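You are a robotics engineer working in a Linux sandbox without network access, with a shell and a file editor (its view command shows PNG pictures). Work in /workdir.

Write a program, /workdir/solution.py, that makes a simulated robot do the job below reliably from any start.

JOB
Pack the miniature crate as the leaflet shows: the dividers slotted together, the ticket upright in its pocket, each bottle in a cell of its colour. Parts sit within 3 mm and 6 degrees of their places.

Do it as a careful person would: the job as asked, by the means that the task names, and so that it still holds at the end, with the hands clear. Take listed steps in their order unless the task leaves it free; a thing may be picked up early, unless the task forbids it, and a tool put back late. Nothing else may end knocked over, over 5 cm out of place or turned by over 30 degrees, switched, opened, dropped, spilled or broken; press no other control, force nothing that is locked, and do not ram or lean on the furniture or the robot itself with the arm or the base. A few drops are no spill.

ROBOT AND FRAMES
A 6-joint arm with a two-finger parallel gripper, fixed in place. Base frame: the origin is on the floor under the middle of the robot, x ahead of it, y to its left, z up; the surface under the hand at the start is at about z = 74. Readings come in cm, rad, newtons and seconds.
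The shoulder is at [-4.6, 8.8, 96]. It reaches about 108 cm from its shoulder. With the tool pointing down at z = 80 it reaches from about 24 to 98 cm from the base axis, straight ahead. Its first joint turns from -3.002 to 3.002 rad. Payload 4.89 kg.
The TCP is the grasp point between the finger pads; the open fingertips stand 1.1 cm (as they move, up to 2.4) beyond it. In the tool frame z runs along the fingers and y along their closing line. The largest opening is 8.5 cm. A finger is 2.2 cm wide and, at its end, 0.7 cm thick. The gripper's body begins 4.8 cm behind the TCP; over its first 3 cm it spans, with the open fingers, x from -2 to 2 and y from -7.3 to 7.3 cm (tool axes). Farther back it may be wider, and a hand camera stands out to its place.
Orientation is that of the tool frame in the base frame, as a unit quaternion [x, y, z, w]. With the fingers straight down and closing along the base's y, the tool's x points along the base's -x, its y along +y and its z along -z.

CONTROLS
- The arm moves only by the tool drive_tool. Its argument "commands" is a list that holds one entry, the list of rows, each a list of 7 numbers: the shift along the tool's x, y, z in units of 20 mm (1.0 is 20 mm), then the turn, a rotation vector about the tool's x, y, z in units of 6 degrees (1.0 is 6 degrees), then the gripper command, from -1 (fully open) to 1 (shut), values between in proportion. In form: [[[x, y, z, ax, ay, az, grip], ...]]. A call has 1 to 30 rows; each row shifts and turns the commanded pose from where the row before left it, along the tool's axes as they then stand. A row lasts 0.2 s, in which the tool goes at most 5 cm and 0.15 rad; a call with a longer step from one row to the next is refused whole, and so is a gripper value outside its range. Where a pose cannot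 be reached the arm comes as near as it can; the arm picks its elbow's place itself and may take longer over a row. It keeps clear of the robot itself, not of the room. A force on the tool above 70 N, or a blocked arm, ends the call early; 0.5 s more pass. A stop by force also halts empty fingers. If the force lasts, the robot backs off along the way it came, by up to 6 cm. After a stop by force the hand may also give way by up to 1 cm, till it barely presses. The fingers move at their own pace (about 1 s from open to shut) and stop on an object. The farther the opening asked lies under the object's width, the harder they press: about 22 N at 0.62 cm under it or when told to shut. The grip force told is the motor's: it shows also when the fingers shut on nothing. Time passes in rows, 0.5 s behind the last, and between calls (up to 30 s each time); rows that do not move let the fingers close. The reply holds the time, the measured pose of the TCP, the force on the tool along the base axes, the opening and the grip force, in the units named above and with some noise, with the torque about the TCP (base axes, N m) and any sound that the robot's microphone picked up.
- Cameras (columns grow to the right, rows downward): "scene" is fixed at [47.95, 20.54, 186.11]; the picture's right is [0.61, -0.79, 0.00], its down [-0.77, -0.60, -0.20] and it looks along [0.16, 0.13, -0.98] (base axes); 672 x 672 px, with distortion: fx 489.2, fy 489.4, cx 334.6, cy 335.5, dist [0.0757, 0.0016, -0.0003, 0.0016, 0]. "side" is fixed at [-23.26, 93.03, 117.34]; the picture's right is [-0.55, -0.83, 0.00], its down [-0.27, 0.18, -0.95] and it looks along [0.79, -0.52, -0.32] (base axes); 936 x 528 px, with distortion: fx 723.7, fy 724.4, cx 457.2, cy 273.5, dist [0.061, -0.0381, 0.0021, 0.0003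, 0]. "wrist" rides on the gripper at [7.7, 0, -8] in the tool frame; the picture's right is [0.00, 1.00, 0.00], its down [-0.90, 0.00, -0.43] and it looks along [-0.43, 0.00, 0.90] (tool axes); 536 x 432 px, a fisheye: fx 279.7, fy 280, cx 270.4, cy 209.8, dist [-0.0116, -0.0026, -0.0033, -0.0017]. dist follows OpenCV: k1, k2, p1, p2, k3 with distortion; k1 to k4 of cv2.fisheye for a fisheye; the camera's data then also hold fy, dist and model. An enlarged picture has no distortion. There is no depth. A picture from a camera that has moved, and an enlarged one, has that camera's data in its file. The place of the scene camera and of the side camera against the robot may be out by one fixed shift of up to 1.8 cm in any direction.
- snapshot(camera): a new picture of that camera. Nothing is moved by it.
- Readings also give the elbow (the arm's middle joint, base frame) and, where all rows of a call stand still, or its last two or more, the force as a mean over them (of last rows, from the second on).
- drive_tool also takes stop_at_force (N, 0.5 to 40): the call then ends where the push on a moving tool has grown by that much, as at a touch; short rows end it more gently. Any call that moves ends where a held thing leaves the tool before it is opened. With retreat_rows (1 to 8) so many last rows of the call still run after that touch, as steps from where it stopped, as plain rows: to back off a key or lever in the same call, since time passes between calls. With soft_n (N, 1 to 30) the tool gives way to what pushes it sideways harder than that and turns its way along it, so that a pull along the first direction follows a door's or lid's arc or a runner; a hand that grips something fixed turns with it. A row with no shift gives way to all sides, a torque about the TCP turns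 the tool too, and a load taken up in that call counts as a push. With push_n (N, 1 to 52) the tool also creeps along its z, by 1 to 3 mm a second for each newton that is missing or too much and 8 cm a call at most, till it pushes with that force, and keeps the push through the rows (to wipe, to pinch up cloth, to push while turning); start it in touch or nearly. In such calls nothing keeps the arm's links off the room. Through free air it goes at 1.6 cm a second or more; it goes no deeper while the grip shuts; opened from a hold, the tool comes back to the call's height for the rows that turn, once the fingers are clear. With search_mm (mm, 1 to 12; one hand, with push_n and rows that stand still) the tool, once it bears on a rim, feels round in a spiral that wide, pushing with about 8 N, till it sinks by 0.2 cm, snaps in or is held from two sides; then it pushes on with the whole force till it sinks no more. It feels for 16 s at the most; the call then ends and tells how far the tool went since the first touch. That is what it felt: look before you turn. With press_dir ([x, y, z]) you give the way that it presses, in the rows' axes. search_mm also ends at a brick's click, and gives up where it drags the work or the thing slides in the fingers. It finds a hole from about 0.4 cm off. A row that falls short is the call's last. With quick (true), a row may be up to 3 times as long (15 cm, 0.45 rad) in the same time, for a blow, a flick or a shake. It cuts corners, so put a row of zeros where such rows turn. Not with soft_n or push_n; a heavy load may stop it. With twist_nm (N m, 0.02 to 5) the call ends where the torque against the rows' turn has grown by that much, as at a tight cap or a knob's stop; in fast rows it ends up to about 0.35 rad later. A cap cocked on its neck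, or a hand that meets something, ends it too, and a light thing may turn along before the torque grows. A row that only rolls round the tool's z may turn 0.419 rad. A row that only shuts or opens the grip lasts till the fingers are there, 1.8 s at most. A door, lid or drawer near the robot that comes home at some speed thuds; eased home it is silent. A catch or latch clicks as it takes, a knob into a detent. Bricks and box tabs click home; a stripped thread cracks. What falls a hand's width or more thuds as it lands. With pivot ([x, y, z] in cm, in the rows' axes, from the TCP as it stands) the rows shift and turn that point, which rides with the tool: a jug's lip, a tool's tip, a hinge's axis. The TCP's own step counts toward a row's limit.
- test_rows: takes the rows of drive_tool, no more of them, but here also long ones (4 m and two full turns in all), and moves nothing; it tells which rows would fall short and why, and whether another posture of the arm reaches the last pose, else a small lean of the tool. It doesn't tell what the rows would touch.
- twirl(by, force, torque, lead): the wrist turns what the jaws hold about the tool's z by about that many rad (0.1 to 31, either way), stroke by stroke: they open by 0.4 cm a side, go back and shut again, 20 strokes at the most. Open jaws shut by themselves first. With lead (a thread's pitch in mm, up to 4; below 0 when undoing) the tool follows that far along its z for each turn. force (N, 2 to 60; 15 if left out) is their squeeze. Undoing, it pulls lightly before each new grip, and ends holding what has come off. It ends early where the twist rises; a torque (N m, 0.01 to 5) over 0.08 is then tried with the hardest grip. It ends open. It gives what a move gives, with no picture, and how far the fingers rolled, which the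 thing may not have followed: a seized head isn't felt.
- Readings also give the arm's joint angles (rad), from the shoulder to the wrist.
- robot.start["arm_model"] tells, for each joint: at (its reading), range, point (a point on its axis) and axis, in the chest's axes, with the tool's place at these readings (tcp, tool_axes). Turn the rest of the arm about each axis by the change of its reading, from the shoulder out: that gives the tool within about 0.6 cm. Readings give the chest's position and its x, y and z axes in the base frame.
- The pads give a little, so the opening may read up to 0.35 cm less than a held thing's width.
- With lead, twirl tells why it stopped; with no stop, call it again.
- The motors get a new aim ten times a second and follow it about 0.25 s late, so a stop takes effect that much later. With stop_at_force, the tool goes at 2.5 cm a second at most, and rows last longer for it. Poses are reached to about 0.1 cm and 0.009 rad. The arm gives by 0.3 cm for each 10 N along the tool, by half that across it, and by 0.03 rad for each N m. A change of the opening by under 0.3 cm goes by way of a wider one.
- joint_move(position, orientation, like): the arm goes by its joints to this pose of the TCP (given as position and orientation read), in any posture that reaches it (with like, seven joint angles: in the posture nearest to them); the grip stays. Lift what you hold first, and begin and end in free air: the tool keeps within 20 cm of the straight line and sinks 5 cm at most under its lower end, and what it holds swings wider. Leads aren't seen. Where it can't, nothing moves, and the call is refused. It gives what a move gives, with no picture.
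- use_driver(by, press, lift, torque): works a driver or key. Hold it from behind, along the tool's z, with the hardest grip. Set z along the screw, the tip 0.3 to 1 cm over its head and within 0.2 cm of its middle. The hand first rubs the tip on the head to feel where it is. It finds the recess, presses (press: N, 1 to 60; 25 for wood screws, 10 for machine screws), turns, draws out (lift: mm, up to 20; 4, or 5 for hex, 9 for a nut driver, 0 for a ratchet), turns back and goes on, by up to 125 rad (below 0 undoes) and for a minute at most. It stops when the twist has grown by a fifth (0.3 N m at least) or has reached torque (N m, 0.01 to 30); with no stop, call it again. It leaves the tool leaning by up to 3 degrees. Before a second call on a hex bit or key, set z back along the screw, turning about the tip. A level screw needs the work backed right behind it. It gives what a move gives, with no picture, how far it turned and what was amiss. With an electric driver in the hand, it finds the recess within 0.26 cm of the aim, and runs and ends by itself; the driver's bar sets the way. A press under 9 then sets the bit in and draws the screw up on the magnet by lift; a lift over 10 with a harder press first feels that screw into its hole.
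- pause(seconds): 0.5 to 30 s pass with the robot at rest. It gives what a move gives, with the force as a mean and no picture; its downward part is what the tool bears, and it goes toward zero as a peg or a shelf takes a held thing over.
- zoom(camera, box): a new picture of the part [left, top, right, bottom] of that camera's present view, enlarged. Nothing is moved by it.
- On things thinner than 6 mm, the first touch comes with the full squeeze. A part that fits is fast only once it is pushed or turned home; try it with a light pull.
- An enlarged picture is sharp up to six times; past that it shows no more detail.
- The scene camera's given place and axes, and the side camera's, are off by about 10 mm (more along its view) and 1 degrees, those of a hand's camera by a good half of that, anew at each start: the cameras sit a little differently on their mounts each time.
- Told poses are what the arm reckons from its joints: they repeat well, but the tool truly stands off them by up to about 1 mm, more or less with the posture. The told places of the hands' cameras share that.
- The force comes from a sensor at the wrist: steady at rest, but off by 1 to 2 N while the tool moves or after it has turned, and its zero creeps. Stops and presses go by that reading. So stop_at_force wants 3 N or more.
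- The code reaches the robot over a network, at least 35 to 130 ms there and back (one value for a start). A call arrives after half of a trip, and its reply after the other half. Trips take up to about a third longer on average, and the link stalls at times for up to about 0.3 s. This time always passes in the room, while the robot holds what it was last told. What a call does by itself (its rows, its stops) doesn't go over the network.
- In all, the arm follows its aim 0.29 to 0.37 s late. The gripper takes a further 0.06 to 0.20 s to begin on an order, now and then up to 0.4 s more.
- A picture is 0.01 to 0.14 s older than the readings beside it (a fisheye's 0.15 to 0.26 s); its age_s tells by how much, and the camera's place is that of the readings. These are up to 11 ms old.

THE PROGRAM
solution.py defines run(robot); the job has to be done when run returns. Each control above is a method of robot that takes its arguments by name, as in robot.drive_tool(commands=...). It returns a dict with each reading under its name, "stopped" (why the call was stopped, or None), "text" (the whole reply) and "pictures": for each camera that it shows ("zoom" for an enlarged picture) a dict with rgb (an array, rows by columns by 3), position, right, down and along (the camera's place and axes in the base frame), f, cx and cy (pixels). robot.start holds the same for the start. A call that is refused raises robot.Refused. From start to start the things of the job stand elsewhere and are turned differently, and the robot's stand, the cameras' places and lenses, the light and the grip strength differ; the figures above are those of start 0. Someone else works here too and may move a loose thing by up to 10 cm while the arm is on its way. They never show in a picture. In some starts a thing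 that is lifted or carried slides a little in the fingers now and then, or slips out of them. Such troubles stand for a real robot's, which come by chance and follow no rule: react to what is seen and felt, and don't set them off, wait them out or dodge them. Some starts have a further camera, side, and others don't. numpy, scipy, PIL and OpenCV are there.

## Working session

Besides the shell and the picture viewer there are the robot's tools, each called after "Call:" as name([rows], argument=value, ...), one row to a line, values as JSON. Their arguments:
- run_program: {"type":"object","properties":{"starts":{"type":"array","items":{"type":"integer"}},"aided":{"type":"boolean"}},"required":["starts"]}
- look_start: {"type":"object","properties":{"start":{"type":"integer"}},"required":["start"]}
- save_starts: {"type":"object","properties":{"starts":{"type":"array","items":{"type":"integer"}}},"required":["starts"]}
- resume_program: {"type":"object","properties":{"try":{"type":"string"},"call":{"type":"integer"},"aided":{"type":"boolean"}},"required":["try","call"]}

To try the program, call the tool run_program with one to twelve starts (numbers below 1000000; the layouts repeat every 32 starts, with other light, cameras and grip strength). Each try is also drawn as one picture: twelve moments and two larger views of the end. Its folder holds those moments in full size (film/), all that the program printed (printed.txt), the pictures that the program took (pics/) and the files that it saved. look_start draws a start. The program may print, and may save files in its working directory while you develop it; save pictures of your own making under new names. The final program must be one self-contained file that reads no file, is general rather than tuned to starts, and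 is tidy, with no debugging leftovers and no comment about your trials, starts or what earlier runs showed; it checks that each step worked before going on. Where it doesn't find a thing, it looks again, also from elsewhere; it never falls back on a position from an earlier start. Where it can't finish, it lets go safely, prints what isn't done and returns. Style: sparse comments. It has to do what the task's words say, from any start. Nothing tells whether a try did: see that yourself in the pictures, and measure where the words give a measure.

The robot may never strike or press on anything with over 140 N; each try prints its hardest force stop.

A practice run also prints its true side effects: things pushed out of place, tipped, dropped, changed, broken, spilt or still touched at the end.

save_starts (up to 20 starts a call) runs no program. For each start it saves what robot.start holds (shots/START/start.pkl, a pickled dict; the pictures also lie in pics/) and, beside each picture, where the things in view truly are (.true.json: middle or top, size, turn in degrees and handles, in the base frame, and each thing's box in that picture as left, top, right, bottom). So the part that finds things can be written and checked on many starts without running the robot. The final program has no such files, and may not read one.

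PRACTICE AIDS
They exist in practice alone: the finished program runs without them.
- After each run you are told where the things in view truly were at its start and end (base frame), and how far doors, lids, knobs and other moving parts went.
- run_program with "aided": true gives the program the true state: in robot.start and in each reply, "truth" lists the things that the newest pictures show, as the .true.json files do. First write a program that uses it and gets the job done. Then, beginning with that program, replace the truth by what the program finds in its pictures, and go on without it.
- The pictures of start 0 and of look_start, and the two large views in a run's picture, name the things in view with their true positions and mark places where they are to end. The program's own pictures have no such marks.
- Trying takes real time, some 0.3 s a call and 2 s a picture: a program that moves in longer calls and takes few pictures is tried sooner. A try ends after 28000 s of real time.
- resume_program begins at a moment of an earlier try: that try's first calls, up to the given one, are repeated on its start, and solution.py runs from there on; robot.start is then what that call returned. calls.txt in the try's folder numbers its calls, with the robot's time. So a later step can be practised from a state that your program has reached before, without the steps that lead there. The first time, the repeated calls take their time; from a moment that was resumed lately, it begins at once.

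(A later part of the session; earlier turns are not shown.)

```bash
cd /workdir/dev; cat p3_vision.py
```

```text
# Seeing

# Mixes of red, green and blue (each over the table's) that are high on one material and zero on the table.
TINTS = {"dark": (-1 / 3, -1 / 3, -1 / 3), "wood": (1, -1, 0), "ticket": (-1.2, 2.2, -1), "gold": (0, 1, -1),
         "red": (1, -1, 0), "blue": (-0.5, -0.5, 1), "white": (-1, -1, 2)}
LEAST_STEP = {"dark": 0.15, "wood": 0.04, "ticket": 0.12, "gold": 0.1, "red": 0.1, "blue": 0.06, "white": 0.06}


def table_colour(view, centre, near, far):
    """The commonest bright colour of the table top in a ring round a point."""
    grid = np.mgrid[-far:far:1.0, -far:far:1.0, 0:1].reshape(3, -1).T
    points = at_height(centre, TABLE) + grid[(np.hypot(*grid.T[:2]) >= near) & (np.hypot(*grid.T[:2]) <= far)]
    smooth = cv2.GaussianBlur(view.rgb.astype(np.float32), (0, 0), 1.5)
    colours = sample(smooth, view.project(points[view.sees(points)])) + 1
    if len(colours) < 50:
        return None
    colours = colours[colours[:, 1] >= 0.5 * np.percentile(colours[:, 1], 80)]
    hue = np.log(colours[:, [0, 2]] / colours[:, 1:2])
    trials = hue[::len(hue) // 300 + 1]
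    alike = np.linalg.norm(hue[None] - trials[:, None], axis=2) < 0.02
    return np.median(colours[alike[alike.sum(1).argmax()]], axis=0)


class Picture(View):
    """A view whose colours are measured against the table's."""

    def __init__(self, picture, table, error):
        super().__init__(picture)
        self.pose = self.told.nudged(error)
        self.colour = cv2.GaussianBlur(self.rgb.astype(np.float32), (0, 0), 0.9) / np.float32(table)
        self.cache = {}
        self.hand = []

    def tint(self, name):
        if name not in self.cache:
            self.cache[name] = self.colour @ np.float32(TINTS[name])
        return self.cache[name]

    def mask(self, name):
        if "masks" not in self.cache:
            r, g, b = np.log(self.colour + 0.025).transpose(2, 0, 1)
            warm, cool, lit = r - g, b - g, self.colour.max(2) > 0.18
            level = self.rgb / max(215.0, np.sort(self.rgb[..., 0], axis=None)[-40])
            burnt = np.uint8((level.min(2) > 0.84) & (level[..., :2].min(2) > 0.98))
            glare = ((level[..., 0] > 0.97) & (level[..., 1] > 0.88) & (cool < 0.02)
                     | (g > 0.4) & (cool < -0.07) & (warm < 0.07) | (cv2.morphologyEx(burnt, cv2.MORPH_OPEN, np.ones((5, 5))) > 0))
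            masks = {"dark": (g < -0.45) & (abs(warm + 0.05) < 0.15) & (cool > 0.08) & (cool < 0.42),
                     "red": lit & (warm > 0.55) & (cool > -0.45),
                     "blue": lit & (cool > 0.45) & (warm < 0.1),
                     "white": (g > -0.45) & (cool > 0.045) & (cool < 0.3) & (abs(warm + 0.03) < 0.1),
                     "gold": lit & (cool < -0.45) & (warm < 0.05 - 0.36 * cool) & (warm > -0.12) | glare,
                     "ticket": lit & (cool < -0.35) & (warm < -0.22 * cool),
                     "wood": lit & (warm > 0.08) & (warm < 0.55) & (cool < -0.03) & (cool > -2.2 * warm),
                     "table": (g > -1.2) & (abs(warm) < 0.06) & (abs(cool) < 0.06)}
            self.cache["masks"] = {key: value.astype(np.float32) for key, value in masks.items()}
        return self.cache["masks"][name]

    def share(self, name, points):
        """How much of the given points shows that material."""
        values = sample(self.mask(name), self.project(points))
        return np.nan_to_num(values).mean(-1)

    def from_above(self, image, centre, z, half, cell):
        """An image as a map of the plane at height z; the first index is x."""
        steps = np.arange(-half, half + 1e-6, cell)
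        grid = np.stack(np.meshgrid(centre[0] + steps, centre[1] + steps, [z], indexing="ij"), -1)[:, :, 0]
        return np.float32(np.nan_to_num(sample(image, self.project(grid))) * self.sees(grid)), grid


def hull_order(view, points):
    rays = unit(points - view.pose.p)
    axis = unit(rays.mean(0))
    across = unit(np.cross(axis, view.pose.R[:, 0]))
    flat = np.c_[rays @ across, rays @ np.cross(axis, across)] / np.maximum(rays @ axis, 0.05)[:, None]
    return cv2.convexHull(np.float32(flat * 1000), returnPoints=False)[:, 0]


def outline(view, corners, spacing):
    """Points on a convex piece's silhouette, and the outward directions there."""
    ring = corners[hull_order(view, corners)]
    points, outward = [], []
    for a, b in zip(ring, np.roll(ring, -1, axis=0)):
        normal = unit(np.cross(b - a, a - view.pose.p))
        normal *= np.sign(normal @ (a - corners.mean(0)))
        count = int(np.linalg.norm(b - a) / spacing) + (3 if len(corners) < 20 else 1)
        points.append(a + np.outer((np.arange(count) + 1) / (count + 1), b - a))
        outward.append(np.tile(normal, (count, 1)))
    return np.concatenate(points), np.concatenate(outward)


def covered(view, points, corners, margin=0.0):
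    """Which points lie, for this camera, within a convex piece's silhouette."""
    ring = corners[hull_order(view, corners)] - view.pose.p
    normals = unit(np.cross(ring, np.roll(ring, -1, axis=0)))
    normals *= np.sign(normals @ ring.mean(0))[:, None]
    return ((points - view.pose.p) @ normals.T > -margin * np.linalg.norm(points - view.pose.p, axis=-1)[..., None]
            / np.linalg.norm(ring.mean(0))).all(-1)


def in_view(view, pieces):
    return [piece for piece in pieces if view.sees(piece, -100).any()]


def hidden(view, points, cover=()):
    """Which points the hand or the given pieces hide."""
    pieces = view.hand + in_view(view, cover)
    return np.any([np.zeros(len(points), bool)] + [covered(view, points, piece, 0.12) for piece in pieces], 0)


def in_sight(view, pose, points, tint):
    return ~hidden(view, points)


def edge_planes(view, points, outward, tint, reach):
    """Seeks the material's edge across each outline point. Returns which were found, and for those
    the normals (camera axes) of the planes through the camera and the edge."""
    steps = np.linspace(-1, 1, 2 * int(np.clip(reach / 0.012, 12, 60)) + 1) * (reach + 0.06)
    line = points[:, None] + steps[None, :, None] * outward[:, None]
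    profile = sample(view.tint(tint), view.project(line))
    profile[~view.sees(line)] = np.nan
    gap = max(1, int(round(0.05 / (steps[1] - steps[0]))))
    drop = np.nan_to_num(profile[:, :-2 * gap] - profile[:, 2 * gap:])
    if tint != "dark":
        drop *= profile[:, 2 * gap:] < 0.75 * profile[:, :-2 * gap]
    best = np.clip((drop * np.exp(-0.3 * (steps[gap:-gap] / reach) ** 2)).argmax(1), 1, drop.shape[1] - 2)
    before, peak, after = (drop[np.arange(len(drop)), best + k] for k in (-1, 0, 1))
    shift = np.clip(0.5 * (before - after) / np.minimum(before - 2 * peak + after, -1e-6), -1, 1)
    edge = points + outward * (steps[best + gap] + shift * (steps[1] - steps[0]))[:, None]
    ray = unit(edge - view.pose.p)
    normal = unit(outward - ray * (outward * ray).sum(1)[:, None])
    found = peak > LEAST_STEP[tint] * 0.6
    return found, normal[found] @ view.pose.R


def settle(residuals, x, sigma, scale):
    """Robust Gauss-Newton; sigma is the prior spread of x about zero, and zero holds a value fixed."""
    free = np.flatnonzero(sigma)
    x = x.copy()
    for _ in range(6):
        r = residuals(x)
        J = np.stack([(residuals(x + 1e-4 * np.eye(len(x))[i]) - r) / 1e-4 for i in free], 1)
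        weight = 1 / (1 + (r / scale) ** 2) ** 2 / 0.05 ** 2
        prior = 1 / sigma[free] ** 2
        x[free] -= np.linalg.solve(J.T @ (J * weight[:, None]) + np.diag(prior), J.T @ (weight * r) + prior * x[free])
    return x


class Fit:
    """Moves a model until its outline lies on the edges in the views. With camera_sigma, the
    views' common mounting error is found as well."""

    def __init__(self, views, pieces, pose, sigma, reaches, keep=None, camera_sigma=np.zeros(6), error=None):
        x = np.r_[np.zeros(6), np.zeros(6) if error is None else error]
        sigma = np.r_[sigma, camera_sigma].astype(float)
        eye = (lambda view, x: view.pose) if error is None else (lambda view, x: view.told.nudged(x[6:]))
        self.support, self.marks = 0.0, []
        for reach in reaches:
            marks, tried, now = [], 0, pose.nudged(x[:6])
            for view in views:
                view = copy.copy(view)
                view.pose = eye(view, x)
                for corners, tint in pieces:
                    points, outward = outline(view, now(corners), 0.35)
                    use = view.sees(points, 4) & (keep(view, now, points, tint) if keep else True)
                    if use.any():
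                        found, normals = edge_planes(view, points[use], outward[use], tint, reach)
                        marks.append((view, now.inverse()(points[use][found]), normals))
                        tried += use.sum()
            if sum(len(mark[1]) for mark in marks) < 6:
                self.support = 0.0
                break

            def residuals(x):
                model = pose.nudged(x[:6])
                return np.concatenate([((eye(view, x).inverse() * model)(points) * normals).sum(1)
                                       for view, points, normals in marks])

            x = settle(residuals, x, sigma, max(0.06, reach / 2))
            close = abs(residuals(x)) < 0.07
            self.support = close.sum() / tried
            self.marks = np.concatenate([mark[1] for mark in marks])[close]
            #D
            self.debug = (marks, residuals(x))
            #E
        self.pose, self.shift, self.error = pose.nudged(x[:6]), x[:6], x[6:]


def find_crate(view, centre, half):
    """The dark rectangle of the crate's size with the table all round it, or None."""
    cell = 0.5
    dark, grid = view.from_above(view.mask("dark"), centre, TABLE + RIM - 1, half, cell)
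    table, _ = view.from_above(view.mask("table"), centre, TABLE + RIM - 1, half, cell)
    x, y = np.mgrid[-34:35, -34:35] * cell
    best = (0.62, None)
    for yaw in np.arange(0, np.pi, np.pi / 30):
        u, v = x * np.cos(yaw) + y * np.sin(yaw), y * np.cos(yaw) - x * np.sin(yaw)
        beyond = np.maximum(abs(u) - CRATE_HALF[0], abs(v) - CRATE_HALF[1])
        inside, ring = np.float32(beyond < -0.3), np.float32((beyond > 0.8) & (beyond < 3.5))
        blur = lambda image, kernel: cv2.filter2D(image, -1, kernel / kernel.sum(), borderType=0)
        score = blur(dark, inside) ** 2 * (1 - blur(dark, ring)) * np.minimum(1, 0.4 + 1.2 * blur(table, ring))
        i = np.unravel_index(score.argmax(), score.shape)
        if score[i] > best[0]:
            best = (score[i], standing(*grid[i][:2], TABLE, yaw))
    return best[1]


def crate_edges(view, crate, points, tint):
    """The rim's edges against the table, away from the pocket on either side."""
    x, y, z = crate.inverse()(points).T
    eye = crate.inverse()(view.pose.p)
    clear = np.where(abs(x) > CRATE_HALF[0] - 0.01, CRATE_HALF[0] - eye[0] * np.sign(x), CRATE_HALF[1] - eye[1] * np.sign(y))
    return (z > RIM - 0.01) & (clear > 1.0) & ((abs(x) > 4.2) | (clear > 5.0))


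def read_leaflet(view, crate):
    """The colours in the leaflet's view from above, as rows from the back, and the leaflet's pose; or None."""
    count, _, stats, centres = cv2.connectedComponentsWithStats(np.uint8(view.mask("gold")))
    centres = centres[1:][stats[1:, 4] >= 8]
    if not 12 <= len(centres) <= 400:
        return None
    cells = np.array([(c, r) for r in range(3) for c in range(4)], float)
    angle = np.arange(16) * np.pi / 8
    rings = cells[:, None] + 0.345 * np.c_[np.cos(angle), np.sin(angle)]
    best = (0.8, None)
    for corner in centres:
        near = centres[np.argsort(np.linalg.norm(centres - corner, axis=1))[1:6]] - corner
        for right, down in itertools.permutations(near, 2):
            if right[0] * down[1] - right[1] * down[0] < 0.6 * np.linalg.norm(right) * np.linalg.norm(down):
                continue
            guess = corner + cells @ [right, down]
            gaps = np.linalg.norm(guess[:, None] - centres, axis=2)
            if gaps.min(1).max() > 0.6 * np.linalg.norm(right) or len(set(gaps.argmin(1))) < 12:
                continue
            dots = centres[gaps.argmin(1)]
            H = cv2.findHomography(cells, dots)[0]
            if H is None:
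                continue
            warp = lambda p: cv2.perspectiveTransform(p.reshape(-1, 1, 2), H).reshape(p.shape)
            spots = view.on_plane(dots, TABLE + 4)
            upright = flat_distance(spots[:4].mean(0), crate.p) > flat_distance(spots[8:].mean(0), crate.p)
            if not upright or abs(warp(cells) - dots).max() > 0.1 * np.linalg.norm(right):
                continue
            shares = np.nan_to_num([sample(view.mask(colour), warp(rings)).mean(1) for colour in COLOURS])
            if shares.max(0).mean() > best[0] and shares.max(0).min() > 0.55:
                row = view.on_plane(dots[4:8], TABLE + DISC_RISE * np.cos(LEAFLET_LEAN))
                if abs(np.linalg.norm(row[3] - row[0]) / (3 * DISC_PITCH) - 1) < 0.25:
                    pose = standing(*row.mean(0), bearing(row[3] - row[0]))
                    best = (shares.max(0).mean(), ([COLOURS[i] for i in shares.argmax(0)], pose))
    return best[1]


def colourful_patch(view):
    """The box round the places where red, blue, gold and paper lie close together: the leaflet's drawings."""
    size = int(view.f[0] * 0.16) | 1
    near = [cv2.blur(view.mask(name), (size, size)) > least for name, least in (("red", 0.002), ("white", 0.25))]
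    near.append(cv2.blur(view.mask("table"), (size, size)) < 0.3)
    count, _, stats, _ = cv2.connectedComponentsWithStats(cv2.dilate(np.uint8(np.all(near, 0)), np.ones((size, size))))
    return [(x, y, x + w, y + h) for x, y, w, h, _ in sorted(stats[1:], key=lambda s: -s[4])[:3]]


def silhouette(view, pieces, shrink=1):
    image = np.zeros((view.rgb.shape[0] // shrink, view.rgb.shape[1] // shrink), np.uint8)
    for corners in pieces:
        pixels = np.clip((view.project(corners) + 0.5) / shrink - 0.5, -4000, 4000)
        cv2.fillConvexPoly(image, cv2.convexHull(np.int32(pixels * 8)), 1, shift=3)
    return image


def find_patch(view, mask, crate, width):
    """The middle of the mask's largest patch of about that width on the table, or None."""
    patches, grid = view.from_above(mask, crate.p, TABLE + 3, 70, 0.5)
    score = cv2.blur(patches, (2 * width + 1, 2 * width + 1))
    i = np.unravel_index(score.argmax(), score.shape)
    near = (np.linalg.norm(grid - grid[i], axis=-1) < 0.8 * width) & (patches > 0.5)
    return grid[near].mean(0) if score[i] > 0.25 else None


def find_rack(view, centre, parts):
    """The pose at which the rack, with these parts in it, best covers the wood in the picture, or None."""
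    size = (view.rgb.shape[1] // 3, view.rgb.shape[0] // 3)
    small = lambda name: cv2.resize(view.mask(name), size, interpolation=cv2.INTER_AREA)
    gain = np.maximum(small("wood"), small("ticket")) - small("table")
    yellow = small("ticket")
    pieces = [part.slot(part.plate.corners) for part in parts] + [RACK]
    tickets = [part.slot(TICKET.corners) for part in parts if part.plate is TICKET]

    def score(x):
        rack = standing(x[0], x[1], TABLE, x[2])
        whole, ticket = (silhouette(view, map(rack, group), 3) for group in (pieces, tickets))
        return (gain * whole).sum() + 2 * (yellow * ticket).sum(), whole.sum()

    def climb(x, steps):
        top = score(x)[0]
        for step in steps:
            moves = np.r_[np.eye(3), -np.eye(3)] * [step, step, step / 10]
            for _ in range(12):
                value, there = max(((score(x + move)[0], x + move) for move in moves), key=lambda t: t[0])
                if value <= top:
                    break
                top, x = value, there
        return top, x

    tops = sorted((climb(np.r_[centre[:2], yaw], (2.0, 1.0)) for yaw in np.arange(12) * np.pi / 6), key=lambda t: -t[0])
    top, x = max((climb(x, (1.0, 0.5, 0.25, 0.12, 0.06)) for _, x in tops[:3]), key=lambda t: t[0])
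    #D
    dbg('rack score', top / max(1, score(x)[1]), np.round(x, 2), np.degrees(x[2]))
    #E
    return standing(x[0], x[1], TABLE, x[2]) if top > 0.7 * max(1, score(x)[1]) else None


def stray_map(view, plate, known):
    """Above zero where the plate's material shows outside the known things, below zero where it cannot be."""
    material = np.maximum(view.mask("ticket"), view.mask("gold")) if plate is TICKET else view.mask("wood")
    material = cv2.morphologyEx(material, cv2.MORPH_CLOSE, np.ones((7, 7)))
    clear = 1 - cv2.dilate(silhouette(view, in_view(view, known) + view.hand), np.ones((5, 5)))
    return clear * (material - (1 - material) * (0.3 + 0.7 * view.mask("table")))


def find_plate(views, plate, centre, known):
    """The pose, at any tilt, in which the plate best covers what the known things leave unexplained; or None."""
    cells = box(span(0.5, plate.length - 0.5, 1.1) - plate.length / 2, (0,), span(0.5, plate.height - 0.5, 1.1) - plate.height / 2)
    maps = [cv2.GaussianBlur(stray_map(view, plate, known), (0, 0), 0.35 * view.f[0] / np.linalg.norm(centre - view.pose.p))
            for view in views]

    def score(x):
        R = Rotation.from_euler("ZYX", x[:, 3:]).as_matrix()
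        points = x[:, None, :3] + cells @ R.transpose(0, 2, 1)
        total = 3 * np.minimum(0, points[..., 2].min(1) - TABLE)
        for view, gain in zip(views, maps):
            ray = x[:, :3] - view.pose.p
            area = (abs((unit(ray) * R[:, :, 1]).sum(1)) + 0.08) * (25 / np.linalg.norm(ray, axis=1)) ** 2
            total += area * np.nan_to_num(sample(gain, view.project(points))).mean(1)
        return total * plate.length * plate.height / len(views)

    random = np.random.default_rng(0)
    x = random.uniform([-10, -10, 0.2, 0, -0.15, 0], [10, 10, 7, np.pi, 0.15, np.pi], (12000, 6)) + np.r_[centre[:2], TABLE, 0, 0, 0]
    for count, step in zip(np.geomspace(120, 6, 30).astype(int), np.geomspace(1.2, 0.04, 30)):
        x = x[np.argsort(-score(x))[:count]]
        trials = x + step * random.normal(size=(40, count, 6)) * [1, 1, 0.7, 0.15, 0.08, 0.25] * (np.arange(40) > 0)[:, None, None]
        x = trials[score(trials.reshape(-1, 6)).reshape(40, count).argmax(0), np.arange(count)]
    best = x[score(x).argmax()]
    rough = Pose(best[:3], Rotation.from_euler("ZYX", best[3:]).as_matrix())
    fit = Fit(views, [(plate.corners - plate.middle, plate.tint)], rough, np.array([1, 1, 1, 0.3, 0.1, 0.1]), (0.7, 0.5, 0.3, 0.15, 0.1),
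              lambda view, pose, points, tint: ~hidden(view, points, known))
    dbg('find_plate', score(x).max().round(1), best.round(2).tolist(), fit.shift.round(2), round(fit.support, 2), len(fit.marks))
    if fit.support < 0.45 or len(fit.marks) < 25:
        return None
    level = lambda points: np.nan_to_num([sample(view.tint(plate.tint), view.project(points)).mean() for view in views]).mean()
    ways = [fit.pose * Pose(np.zeros(3), rot([turn, 0, 0])) * Pose(-plate.middle) for turn in (0, np.pi)]
    dbg('ways', ['%.2f %.2f' % (pose.R[2, 2], level(pose(plate.marks)) / level(pose(plate.blank))) for pose in ways])
    pose = min(ways, key=lambda pose: level(pose(plate.marks)) / level(pose(plate.blank)) - (pose.R[2, 2] > 0.85))
    return pose if pose.R[2, 1] > 0 else pose * HALF_TURN


class Part:
    """A plate with its slot in the rack and its seat in the crate."""

    def __init__(self, plate, slot, x, y, yaw=0.0):
        self.plate, self.name, self.skin = plate, plate.name, plate.skin
        self.slot = Pose([0, 4.0 * slot - 10, RACK_FLOOR + plate.height])
        self.seat = standing(x, y, (POCKET_FLOOR if plate is TICKET else FLOOR) + plate.height, yaw)
        self.pose = None
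        self.place = "rack"


class Bottle:
    skin = BOTTLE_SKIN

    def __init__(self, colour, pose, score=0.0):
        self.colour, self.pose, self.score = colour, pose, score
        self.name = colour + " bottle"
        self.failures = 0

    @property
    def upright(self):
        return self.pose.R[2, 2] > 0.9

    @property
    def middle(self):
        return self.pose([0, 0, BOTTLE_H / 2])

    @property
    def pieces(self):
        return [(CAP, "gold"), (BODY, self.colour)]


def bottle_edges(view, pose, points, tint):
    return ~hidden(view, points, [] if tint == "gold" else [pose(CAP)])


def cap_shows(view, pose):
    return view.share("gold", pose(lathe([(BOTTLE_H, 0.2), (BOTTLE_H, 0.5)], 8))) > 0.6


def lying(cap, yaw):
    """The pose of a bottle on its side, from the middle of its cap and the way that it points."""
    return Pose(cap - heading(yaw) * (CAP_FOOT + BOTTLE_H) / 2, rot(yaw * UP) @ rot([0, np.pi / 2, 0]))


def judge_bottle(view, pose):
    """How well a bottle at this pose explains the picture, and its colour."""
    body = pose(lathe([(z, 1.4) for z in (1.5, 3, 4.5, 5.5, 6.2)], 10))
    cap = pose(lathe([(z, 0.6) for z in (8.2, 8.8, 9.4)], 6))
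    body = body[~covered(view, body, pose(CAP), 0.15)]
    if len(body) < 5 or not view.sees(cap).all():
        return 0.0, COLOURS[0]
    shares = [view.share(colour, body) for colour in COLOURS]
    colour = COLOURS[int(np.argmax(shares))]
    points, outward = outline(view, pose(BODY[::2]), 0.7)
    spill = view.share(colour, points + 0.7 * outward)
    points, outward = outline(view, pose(CAP[::2]), 0.7)
    spill = max(spill, view.share("gold", points + 0.5 * outward))
    return max(shares) * view.share("gold", cap) * (1 - 0.8 * spill), colour


def find_bottles(view, floor):
    """All bottles in a picture that stand or lie at that height, found from their gold caps."""
    _, _, stats, centres = cv2.connectedComponentsWithStats(np.uint8(view.mask("gold")))
    bottles = []
    for area, centre in zip(stats[1:, 4], centres[1:]):
        if area < 8 or view.rays(centre)[0, 2] > -0.25:
            continue
        foot = at_height(view.on_plane(centre, floor + (CAP_FOOT + BOTTLE_H) / 2)[0], floor)
        expected = cv2.contourArea(cv2.convexHull(np.float32(view.project(foot + CAP))))
        if not 0.25 < area / max(expected, 1) < 1.7:
            continue
        trials = [Pose(foot)]
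        if judge_bottle(view, trials[0])[0] < 0.75:
            cap = view.on_plane(centre, floor + BOTTLE_R)[0]
            trials += [lying(cap, yaw) for yaw in np.arange(36) * np.pi / 18]
        (score, colour), pose = max(((judge_bottle(view, pose), pose) for pose in trials), key=lambda t: t[0][0])
        if score > 0.42:
            bottles.append(Bottle(colour, pose, score))
    return bottles
```

```bash
cd /workdir/dev; cat x_pinch.py; echo ------; cat x_inject.py; echo -----; cat x_common.py; echo -----; cat x_drop.py; echo ----; cat ed.py build.py mkx.py
```

```text
def ticket_truth(job):
    t = job.robot.last.get('truth'); t = t.get('things') if isinstance(t, dict) else t
    return [x for x in t if 'ticket' in x['name']][0]

def run(robot):
    job = restored(robot); arm = job.arm
    job.look()
    plate = TICKET; across = 5.6
    for squeeze, press, lean in [(0.7, 0.06, 0), (0.3, 0.06, 0), (0.4, 0.2, 0), (0.4, 0.4, 0), (0.4, -1, 0), (0.4, 0.06, 0.15), (0.4, 0.06, 0.4), (0.4, 0.2, 0.4), (0.4, 0.06, 0.7)]:
        t = ticket_truth(job)
        c = np.array(t['centre']); yaw = np.radians(t['yaw']) + (np.pi / 2 if across < 6 else 0)
        R = min((tool(yaw + k * np.pi, -lean) for k in (0, 1)), key=lambda R: abs(job.kin.solve(Pose(c, R))[1]))
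        opening = across + 0.9
        grasp = Pose(c + (1.1 * np.sin(lean) - 0.1) * UP - fingertip(across) * R[:, 2], R)
        arm.opening = opening
        if np.linalg.norm(turn_of(arm.aim.R.T @ R)) > 0.5: job.travel(grasp, rest=0)
        arm.move(grasp.shifted(1.2 * UP), step=1.5, rest=3)
        arm.move(grasp.shifted(-0.6 * UP), step=0.15, touch=6)
        z0 = arm.pose.p[2] - grasp.p[2]
        if press >= 0:
            arm.move(arm.aim.shifted(((fingertip(across) - fingertip(opening)) * np.cos(lean) - press) * UP), rest=1, free=False)
            arm.fingers(across - squeeze)
        else:
            arm.opening = across - squeeze
            arm.move(arm.aim, rest=5, push=6)
        w, f, F = arm.width, arm.reply['finger_force'], arm.wrench[2]
        z = arm.aim.p[2]
        job.look(); t1 = ticket_truth(job)
        try: arm.move(arm.aim.shifted(1.5 * UP), step=0.4, rest=2, free=False)
        except Mishap: print('  left')
        job.look()
        t2 = ticket_truth(job)
        print(squeeze, press, lean, 'touch', z0.round(2), 'w', w, f, 'Fz', F, 'then', arm.width, arm.reply['finger_force'], 'closing', (np.array(t1['centre']) - c).round(1), 'moved', (np.array(t2['centre']) - c).round(1), t2['tilt'])
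        arm.move(arm.aim.at(z + 0.05 + max(0, press)), step=0.3, rest=1, free=False)
        arm.fingers(opening)
        arm.move(arm.aim.shifted(2 * UP), step=1.0, rest=1)
        job.look()
------
SALT = 0
PLATES, BOTTLES = 1, 2
class Job(Job):
    def __init__(self, robot):
        super().__init__(robot)
        self.rng = rng = np.random.default_rng(int(robot.start['position'][0] * 100) % 9973 + 10000 * SALT)
        self.todo = {self.parts[i]: (0 if rng.random() < 0.7 else rng.random(), 0) for i in rng.choice(6, PLATES, replace=False)}
        self.todo.update({int(c): (rng.choice([0, rng.random(), 0.93, 1.0]), rng.choice([0, 0.35, 0.35])) for c in rng.choice(12, BOTTLES, replace=False)})

    def inject(self, key, seat):
        if key in self.todo:
            f, tilt = self.todo.pop(key)
            a, b = self.aloft(self.arm.aim), self.aloft(seat * self.held.inverse())
            if f:
                path = self.arm.path([b], 1.0, a)
                self.travel(path[int(f * (len(path) - 1))])
            else:
                self.arm.move(a, step=3)
            if tilt:
                self.arm.move(self.kin.eased(Pose(self.arm.aim.p, rot(tilt * heading(self.rng.random() * 6.3)) @ self.arm.aim.R)), rest=1)
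            print('INJECT', self.load.name, round(f, 2), tilt, 'call', self.robot.calls)
            dbg('NOTE INJECT', self.load.name, round(f, 2), tilt, 'call', self.robot.calls)
            self.arm.fingers(self.arm.width + 0.8)
            raise Slipped('injected')

    def check_held_plate(self, seat, slack):
        self.inject(self.load, seat)
        super().check_held_plate(seat, slack)

    def lower_into_cell(self, seat):
        self.inject(len(self.packed), seat)
        return super().lower_into_cell(seat)
-----
HOMES = [[30.48, 50.64, 106.21], [20.53, 49.43, 107.94], [54.79, 11.68, 102.02], [8.44, 48.1, 105.53], [5.67, 49.42, 102.11], [0.83, 45.22, 101.77], [53.98, 15.22, 105.59], [44.63, 27.65, 100.51], [54.28, 27.56, 99.64], [62.6, 6.53, 100.75], [53.46, 4.62, 107.92], [31.3, 40.09, 109.55], [-0.32, 50.82, 103.99], [54.51, 12.94, 106.11], [40.26, 27.91, 108.34], [33.56, 39.16, 99.47]]

def layout_of(robot):
    return int(np.linalg.norm(np.array(HOMES) - robot.start['position'], axis=1).argmin())

def things_of(job):
    return (job.truth.get('things') if isinstance(job.truth, dict) else job.truth) or []

def drop(job, part, towards, height, shift=(0, 0), turn=0.0):
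    """towards: +1 falls to the rack's +y"""
    job.pick_plate(part)
    h = part.plate.height
    foot = job.rack * Pose([shift[0], part.slot.p[1] + shift[1] + 0.35 * towards, RACK_TOP + height], rot([0, 0, turn]) @ rot([-0.25 * towards, 0, 0]))
    goal = foot * Pose([0, 0, h])
    if goal.R[:, 0] @ part.pose.R[:, 0] < 0:
        goal = goal * standing(0, 0, 0, np.pi)
    if max(map(abs, shift)) > 0.5 or turn:
        job.travel(goal * job.held.inverse())
    job.arm.move(job.kin.eased(goal * job.held.inverse()), step=1.0, rest=1)
    job.load = job.held = None
    job.arm.fingers(1.6)
    job.arm.move(job.kin.eased(job.arm.aim.shifted(7 * UP)), step=2.0)
-----
CASES = {0: (0, -1, 0.5), 1: (0, 1, 1.5), 2: (2, -1, 1.0), 4: (3, 1, 1.0), 7: (1, 1, 0.5, (0, 6), 0.5), 9: (5, -1, 2.0),
         3: (5, 1, 1.0), 5: (1, 1, 1.0), 6: (4, -1, 0.6), 8: (2, 1, 0.6), 10: (1, -1, 0.6), 11: (2, 1, 1.0, (-12, 0), 0.6),
         12: (4, 1, 3.0), 13: (0, 1, 0.5), 14: (3, -1, 0.5), 15: (5, 1, 0.5, (-11, 2), 1.0)}

def run(robot):
    case = CASES[layout_of(robot)]
    robot = Counted(robot)
    job = Job(robot)
    try:
        job.locate_crate(); plan = job.read_plan(); job.locate_rack(); job.survey()
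        for part in job.parts[:case[0]]:
            job.insist(job.fit_plate, part)
        part = job.parts[case[0]]
        drop(job, part, *case[1:])
        print('dropped', part.name, 'call', robot.calls)
        job.insist(job.fit_plate, part)
        print('RECOVERED')
    except Exception:
        import traceback
        dbg(traceback.format_exc())
        print(traceback.format_exc()[-300:])
----
def sub(f, pairs):
    s=open('/workdir/dev/'+f).read()
    for a,b in pairs:
        assert s.count(a)==1,(f,a,s.count(a))
        s=s.replace(a,b)
    open('/workdir/dev/'+f,'w').write(s)
def between(f,a,b,new):
    s=open('/workdir/dev/'+f).read()
    i=s.index(a); j=s.index(b,i) if b else len(s)
    open('/workdir/dev/'+f,'w').write(s[:i]+new+s[j:])
import sys,re
src=''.join(open(f'/workdir/dev/{f}.py').read() for f in ('p1_base','p2_shapes','p3_vision','p4_bench','p5_job','p6_job'))
if 'final' in sys.argv:
    src=re.sub(r'(?ms)^ *#D\n.*?^ *#E\n','',src)
    src=re.sub(r'(?m)^ *(dbg\(|self\.tag = |self\.log_truth\().*\n','',src)
    src=re.sub(r'\n{4,}','\n\n\n',src)
    src=re.sub(r'\n\n\n(    +\S)',r'\n\n\1',src)
open('/workdir/solution.py','w').write(src)
compile(src,'solution.py','exec')
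print(len(src.splitlines()),'lines')
import sys,os
files=[f for f in ('p1_base','p2_shapes','p3_vision','p4_bench','p5_job','p6_job') if os.path.exists(f'/workdir/dev/{f}.py')]
src=''.join(open(f'/workdir/dev/{f}.py').read() for f in files)+''.join('\n\n'+open(a).read() for a in sys.argv[1:])
open('/workdir/solution.py','w').write(src); compile(src,'s','exec')
```

```bash
cd /workdir/dev; cat offline.py tools.py mkr.py ev.py; ls /workdir /workdir/runs 2>/dev/null | head -60
```

```text
from tools import *
for f in ('p4_bench','p5_job','p6_job'): exec(open(f'/workdir/dev/{f}.py').read())
QUIET=[True]
def dbg(*a):
    LAST.append(a)
    if not QUIET[0]: print(*a)
LAST=[]
class Fake:
    def __init__(s,start): s.start=start
RUNS={0:13,1:13,2:13,4:13,7:13,8:13,9:13,10:13,3:12,5:12,6:12}
def job_at(s,k):
    job=Job(Fake(pickle.load(open(f'/workdir/shots/{s}/start.pkl','rb'))))
    m=[m for n,m in metas((RUNS[s],s)) if m['tag'].endswith('hover')][0]
    job.crate=job.front=Pose(*m['crate']); job.leaflet=Pose(*m['leaflet'])
    job.bottles=[Bottle(c,Pose(*p)) for c,p in m['bottles']]
    job.set_rack(Pose(*m['rack']))
    for part in job.parts[:k]: part.pose,part.place=job.crate*part.seat,'crate'
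    job.parts[k].place='loose'
    return job
def fallen(job,part,case):
    y=part.slot.p[1]; pl=part.plate; h=pl.height
    def at(footy,footz,sign,slope):
        R=rot([0,0,0 if sign<0 else np.pi])@rot([np.pi/2-slope,0,0])
        return job.rack*Pose([0,footy,footz],R)*Pose([0,0,h])
    if case=='flat+':
        if y+h/2<11.3: return at(y,2.2+pl.thickness/2,1,0)
        return at(11.3,2.35,1,-np.arcsin(2.2/h))
    if case=='lean':
        if pl is TICKET: return at(-11.3,2.3,-1,-np.arcsin(2.2/h))
        return at(y,2.1,-1,np.radians(47))
    if case=='table':
        return at(15 if pl is LONG else -15,pl.thickness/2,1 if pl is LONG else -1,0)
def job_from(run,s,n):
    job=Job(Fake(pickle.load(open(f'/workdir/shots/{s%32}/start.pkl','rb')))); m=meta((run,s),n)
    P=lambda p: None if p is None else Pose(*p)
    job.crate,job.rack,job.leaflet=P(m['crate']),P(m['rack']),P(m['leaflet']); job.front=job.crate
    for part,(place,pose) in zip(job.parts,m['parts']): part.place,part.pose=place,P(pose)
    job.bottles=[Bottle(c,P(p)) for c,p in m['bottles']]
    job.packed={k:Bottle(c,Pose(job.crate(CELLS[k]))) for k,c in m['packed'].items()}
    return job
import pickle,glob,json,os,time,sys
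for f in ('p1_base','p2_shapes','p3_vision'): exec(open(f'/workdir/dev/{f}.py').read())
_idx={}
def dbg(*a): print(*a)
def rundir(n):
    if isinstance(n,tuple): return f'/workdir/runs/{n[0]:03d}_start{n[1]}'
    return glob.glob(f'/workdir/runs/{int(n):03d}_*')[0]
def meta(run,n):
    d=rundir(run); f=glob.glob(f'{d}/**/meta_{n:03d}.pkl',recursive=True)[0]
    return pickle.load(open(f,'rb'))
def metas(run):
    return [(int(f[-7:-4]),pickle.load(open(f,'rb'))) for f in sorted(glob.glob(f'{rundir(run)}/**/meta_*.pkl',recursive=True))]
def pic(run,n,error=None):
    d=rundir(run); m=meta(run,n)
    if d not in _idx:
        c=f'/workdir/v/idx_{os.path.basename(d)}.pkl'
        if not os.path.exists(c):
            pickle.dump({int(cv2.imread(f).astype(np.int64).sum()):f for f in glob.glob(d+'/pics/*.png')},open(c,'wb'))
        _idx[d]=pickle.load(open(c,'rb'))
    p=dict(m['pic']); p['rgb']=cv2.imread(_idx[d][m['sum']])[...,::-1].copy()
    v=Picture(p,m['table'],m['error'] if error is None else error); v.meta=m; v.tool=Pose(*m['tool']); v.crate=Pose(*m['crate']) if m['crate'] else None
    v.hand=[v.tool(p) for p in hand_pieces(m['width'])[:8]] if m['name']=='wrist' else []
    return v
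def maskim(v):
    im=np.zeros_like(v.rgb)+60
    for k,c in dict(table=(120,120,100),dark=(0,0,0),wood=(150,80,30),white=(255,255,255),red=(255,0,0),blue=(0,60,255),gold=(255,170,0),ticket=(150,255,0)).items(): im[v.mask(k)>0]=c
    return im
def sheet(ims,name,cols=4,size=440):
    out=[]
    for im in ims:
        s=size/max(im.shape[:2]); im=cv2.resize(im,None,fx=s,fy=s,interpolation=cv2.INTER_AREA)
        c=np.zeros((size,size,3),np.uint8); c[:im.shape[0],:im.shape[1]]=im[:size,:size]; out.append(c)
    while len(out)%cols: out.append(out[0]*0)
    cv2.imwrite(f'/workdir/v/{name}.png',np.vstack([np.hstack(out[i:i+cols]) for i in range(0,len(out),cols)])[...,::-1])
def draw(v,pts,im=None,col=(0,255,255),r=1):
    im=v.rgb.copy() if im is None else im
    for u in v.project(pts): cv2.circle(im,(int(round(u[0]*8)),int(round(u[1]*8))),r*8,col,-1,cv2.LINE_AA,3)
    return im
def label(im,t):
    im=im.copy(); cv2.putText(im,str(t),(6,24),0,0.7,(255,0,255),2); return im
"""mkr.py RUN START META X.py...: an experiment that restores the job's state from a picture's meta; resume at that picture's call"""
import sys,pickle,base64,os,numpy as np,glob
run,start,n=map(int,sys.argv[1:4])
m=pickle.load(open(f'/workdir/runs/{run:03d}_start{start}/meta_{n:03d}.pkl','rb'))
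s=pickle.load(open(f'/workdir/shots/{start}/start.pkl','rb'))
tables={}
errors={}
for f in sorted(glob.glob(f'/workdir/runs/{run:03d}_start{start}/meta_*.pkl'))[:n]:
    k=pickle.load(open(f,'rb')); tables[k['name']]=k['table']; errors[k['name']]=k['error']
for p in s['pictures'].values(): p['rgb']=p['rgb'].shape
def plain(x):
    if isinstance(x,dict): return {k:plain(v) for k,v in x.items()}
    if isinstance(x,(list,tuple)): return [plain(v) for v in x]
    if isinstance(x,(np.ndarray,np.generic)): return x.tolist()
    return x
m.pop('truth'); m.pop('pic'); s.pop('text',None); s.pop('truth',None)
src=''.join(open(f'/workdir/dev/{f}.py').read() for f in ('p1_base','p2_shapes','p3_vision','p4_bench','p5_job','p6_job'))
src+=f'''

STATE = {plain((s,m,tables,errors))!r}
def restored(robot):
    s, m, tables, errors = STATE
    now = robot.start
    robot = Counted(robot)
    for p in s['pictures'].values(): p['rgb'] = np.zeros(p['rgb'], np.uint8)
    robot.start = s
    robot.calls = m['call']
    job = Job(robot)
    P = lambda p: None if p is None else Pose(*p)
    job.table = {{k: np.array(v) for k, v in tables.items()}}; job.error = {{k: np.array(v) for k, v in errors.items()}}
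    job.crate, job.rack, job.leaflet = P(m['crate']), P(m['rack']), P(m['leaflet'])
    job.front = job.crate if job.crate.R[:, 1] @ job.crate.p > 0 else job.crate * HALF_TURN
    for part, (place, pose) in zip(job.parts, m['parts']): part.place, part.pose = place, P(pose)
    job.bottles = [Bottle(c, P(p)) for c, p in m['bottles']]
    job.packed = {{k: Bottle(c, Pose(job.crate(CELLS[k]))) for k, c in m['packed'].items()}}
    job.arm.note(now if 'position' in now else robot.pause(seconds=0.5)); job.arm.aim = job.arm.pose; job.arm.opening = min(8.5, job.arm.width)
    job.truth = None
    return job
'''
src+=''.join('\n\n'+open(a).read() for a in sys.argv[4:])
open('/workdir/solution.py','w').write(src); compile(src,'s','exec'); print('resume at call',m['call'])
import sys,glob,re
for d in sorted(glob.glob(f'/workdir/runs/{int(sys.argv[1]):03d}_*')):
    if len(sys.argv)>2 and not any(d.endswith('start'+a) for a in sys.argv[2:]): continue
    print('==',d); L=open(d+'/log.txt').read().split('\n'); last=None; catches=0; t=0
    for i,l in enumerate(L):
        m=re.search(r' t ([\d.]+)',l)
        if m: t=m[1]
        if l.startswith('   feel'):
            f=re.findall(r'\[([^\]]*)\]',l)
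            if float(f[1].split()[2])>=2.4: catches+=1
        m=re.search(r'HELD (.*?) \[([^\]]*)\] tilt (\d+)',l)
        if m and (l.startswith('move') or l.startswith('fingers')):
            p=[float(x) for x in m[2].split()]
            if l.startswith('fingers'): last=(p,t)
            elif last and max(abs(a-b) for a,b in zip(p,last[0]))>0.3: print(i,' slide',m[1],last[0],'->',p,'tilt',m[3],'t',last[1],t); last=(p,t)
        if l.startswith('gap'):
            g=float(l.split()[1])
            if catches or abs(g)>0.3: print(i,' gap %.2f catches %d'%(g,catches))
            catches=0
        if re.match('MISHAP|NOT SEATED|CAP NOT|NOTE',l): print(i,l[:150],'t',t)
        m=re.search(r'F \[([^\]]*)\]',l)
        if m and max(abs(float(x)) for x in m[1].split()[:3])>12: print(i,' force',l[:120])
        m=re.search(r'moved \[([^\]]*)\]',l)
        if m and max(abs(float(x)) for x in m[1].split())>1.5: print(i,l[:120])
    print('  end t',t)
/workdir:
dev
pics
runs
shots
solution.py
start0
v

/workdir/runs:
002_start0
003_start0
004_start0
005_start0
006_start0
007_start1
008_start2
008_start3
008_start4
008_start5
008_start6
008_start7
009_start3
010_start4
010_start6
011_start3
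011_start4
011_start5
011_start6
011_start7
011_start8
012_start3
012_start5
012_start6
013_start0
013_start1
013_start10
013_start2
013_start4
013_start7
013_start8
013_start9
014_start0
014_start1
014_start2
014_start4
014_start7
014_start9
015_start0
015_start5
015_start7
016_start1
016_start2
016_start3
016_start4
016_start9
017_start3
018_start3
019_start3
020_start1
```

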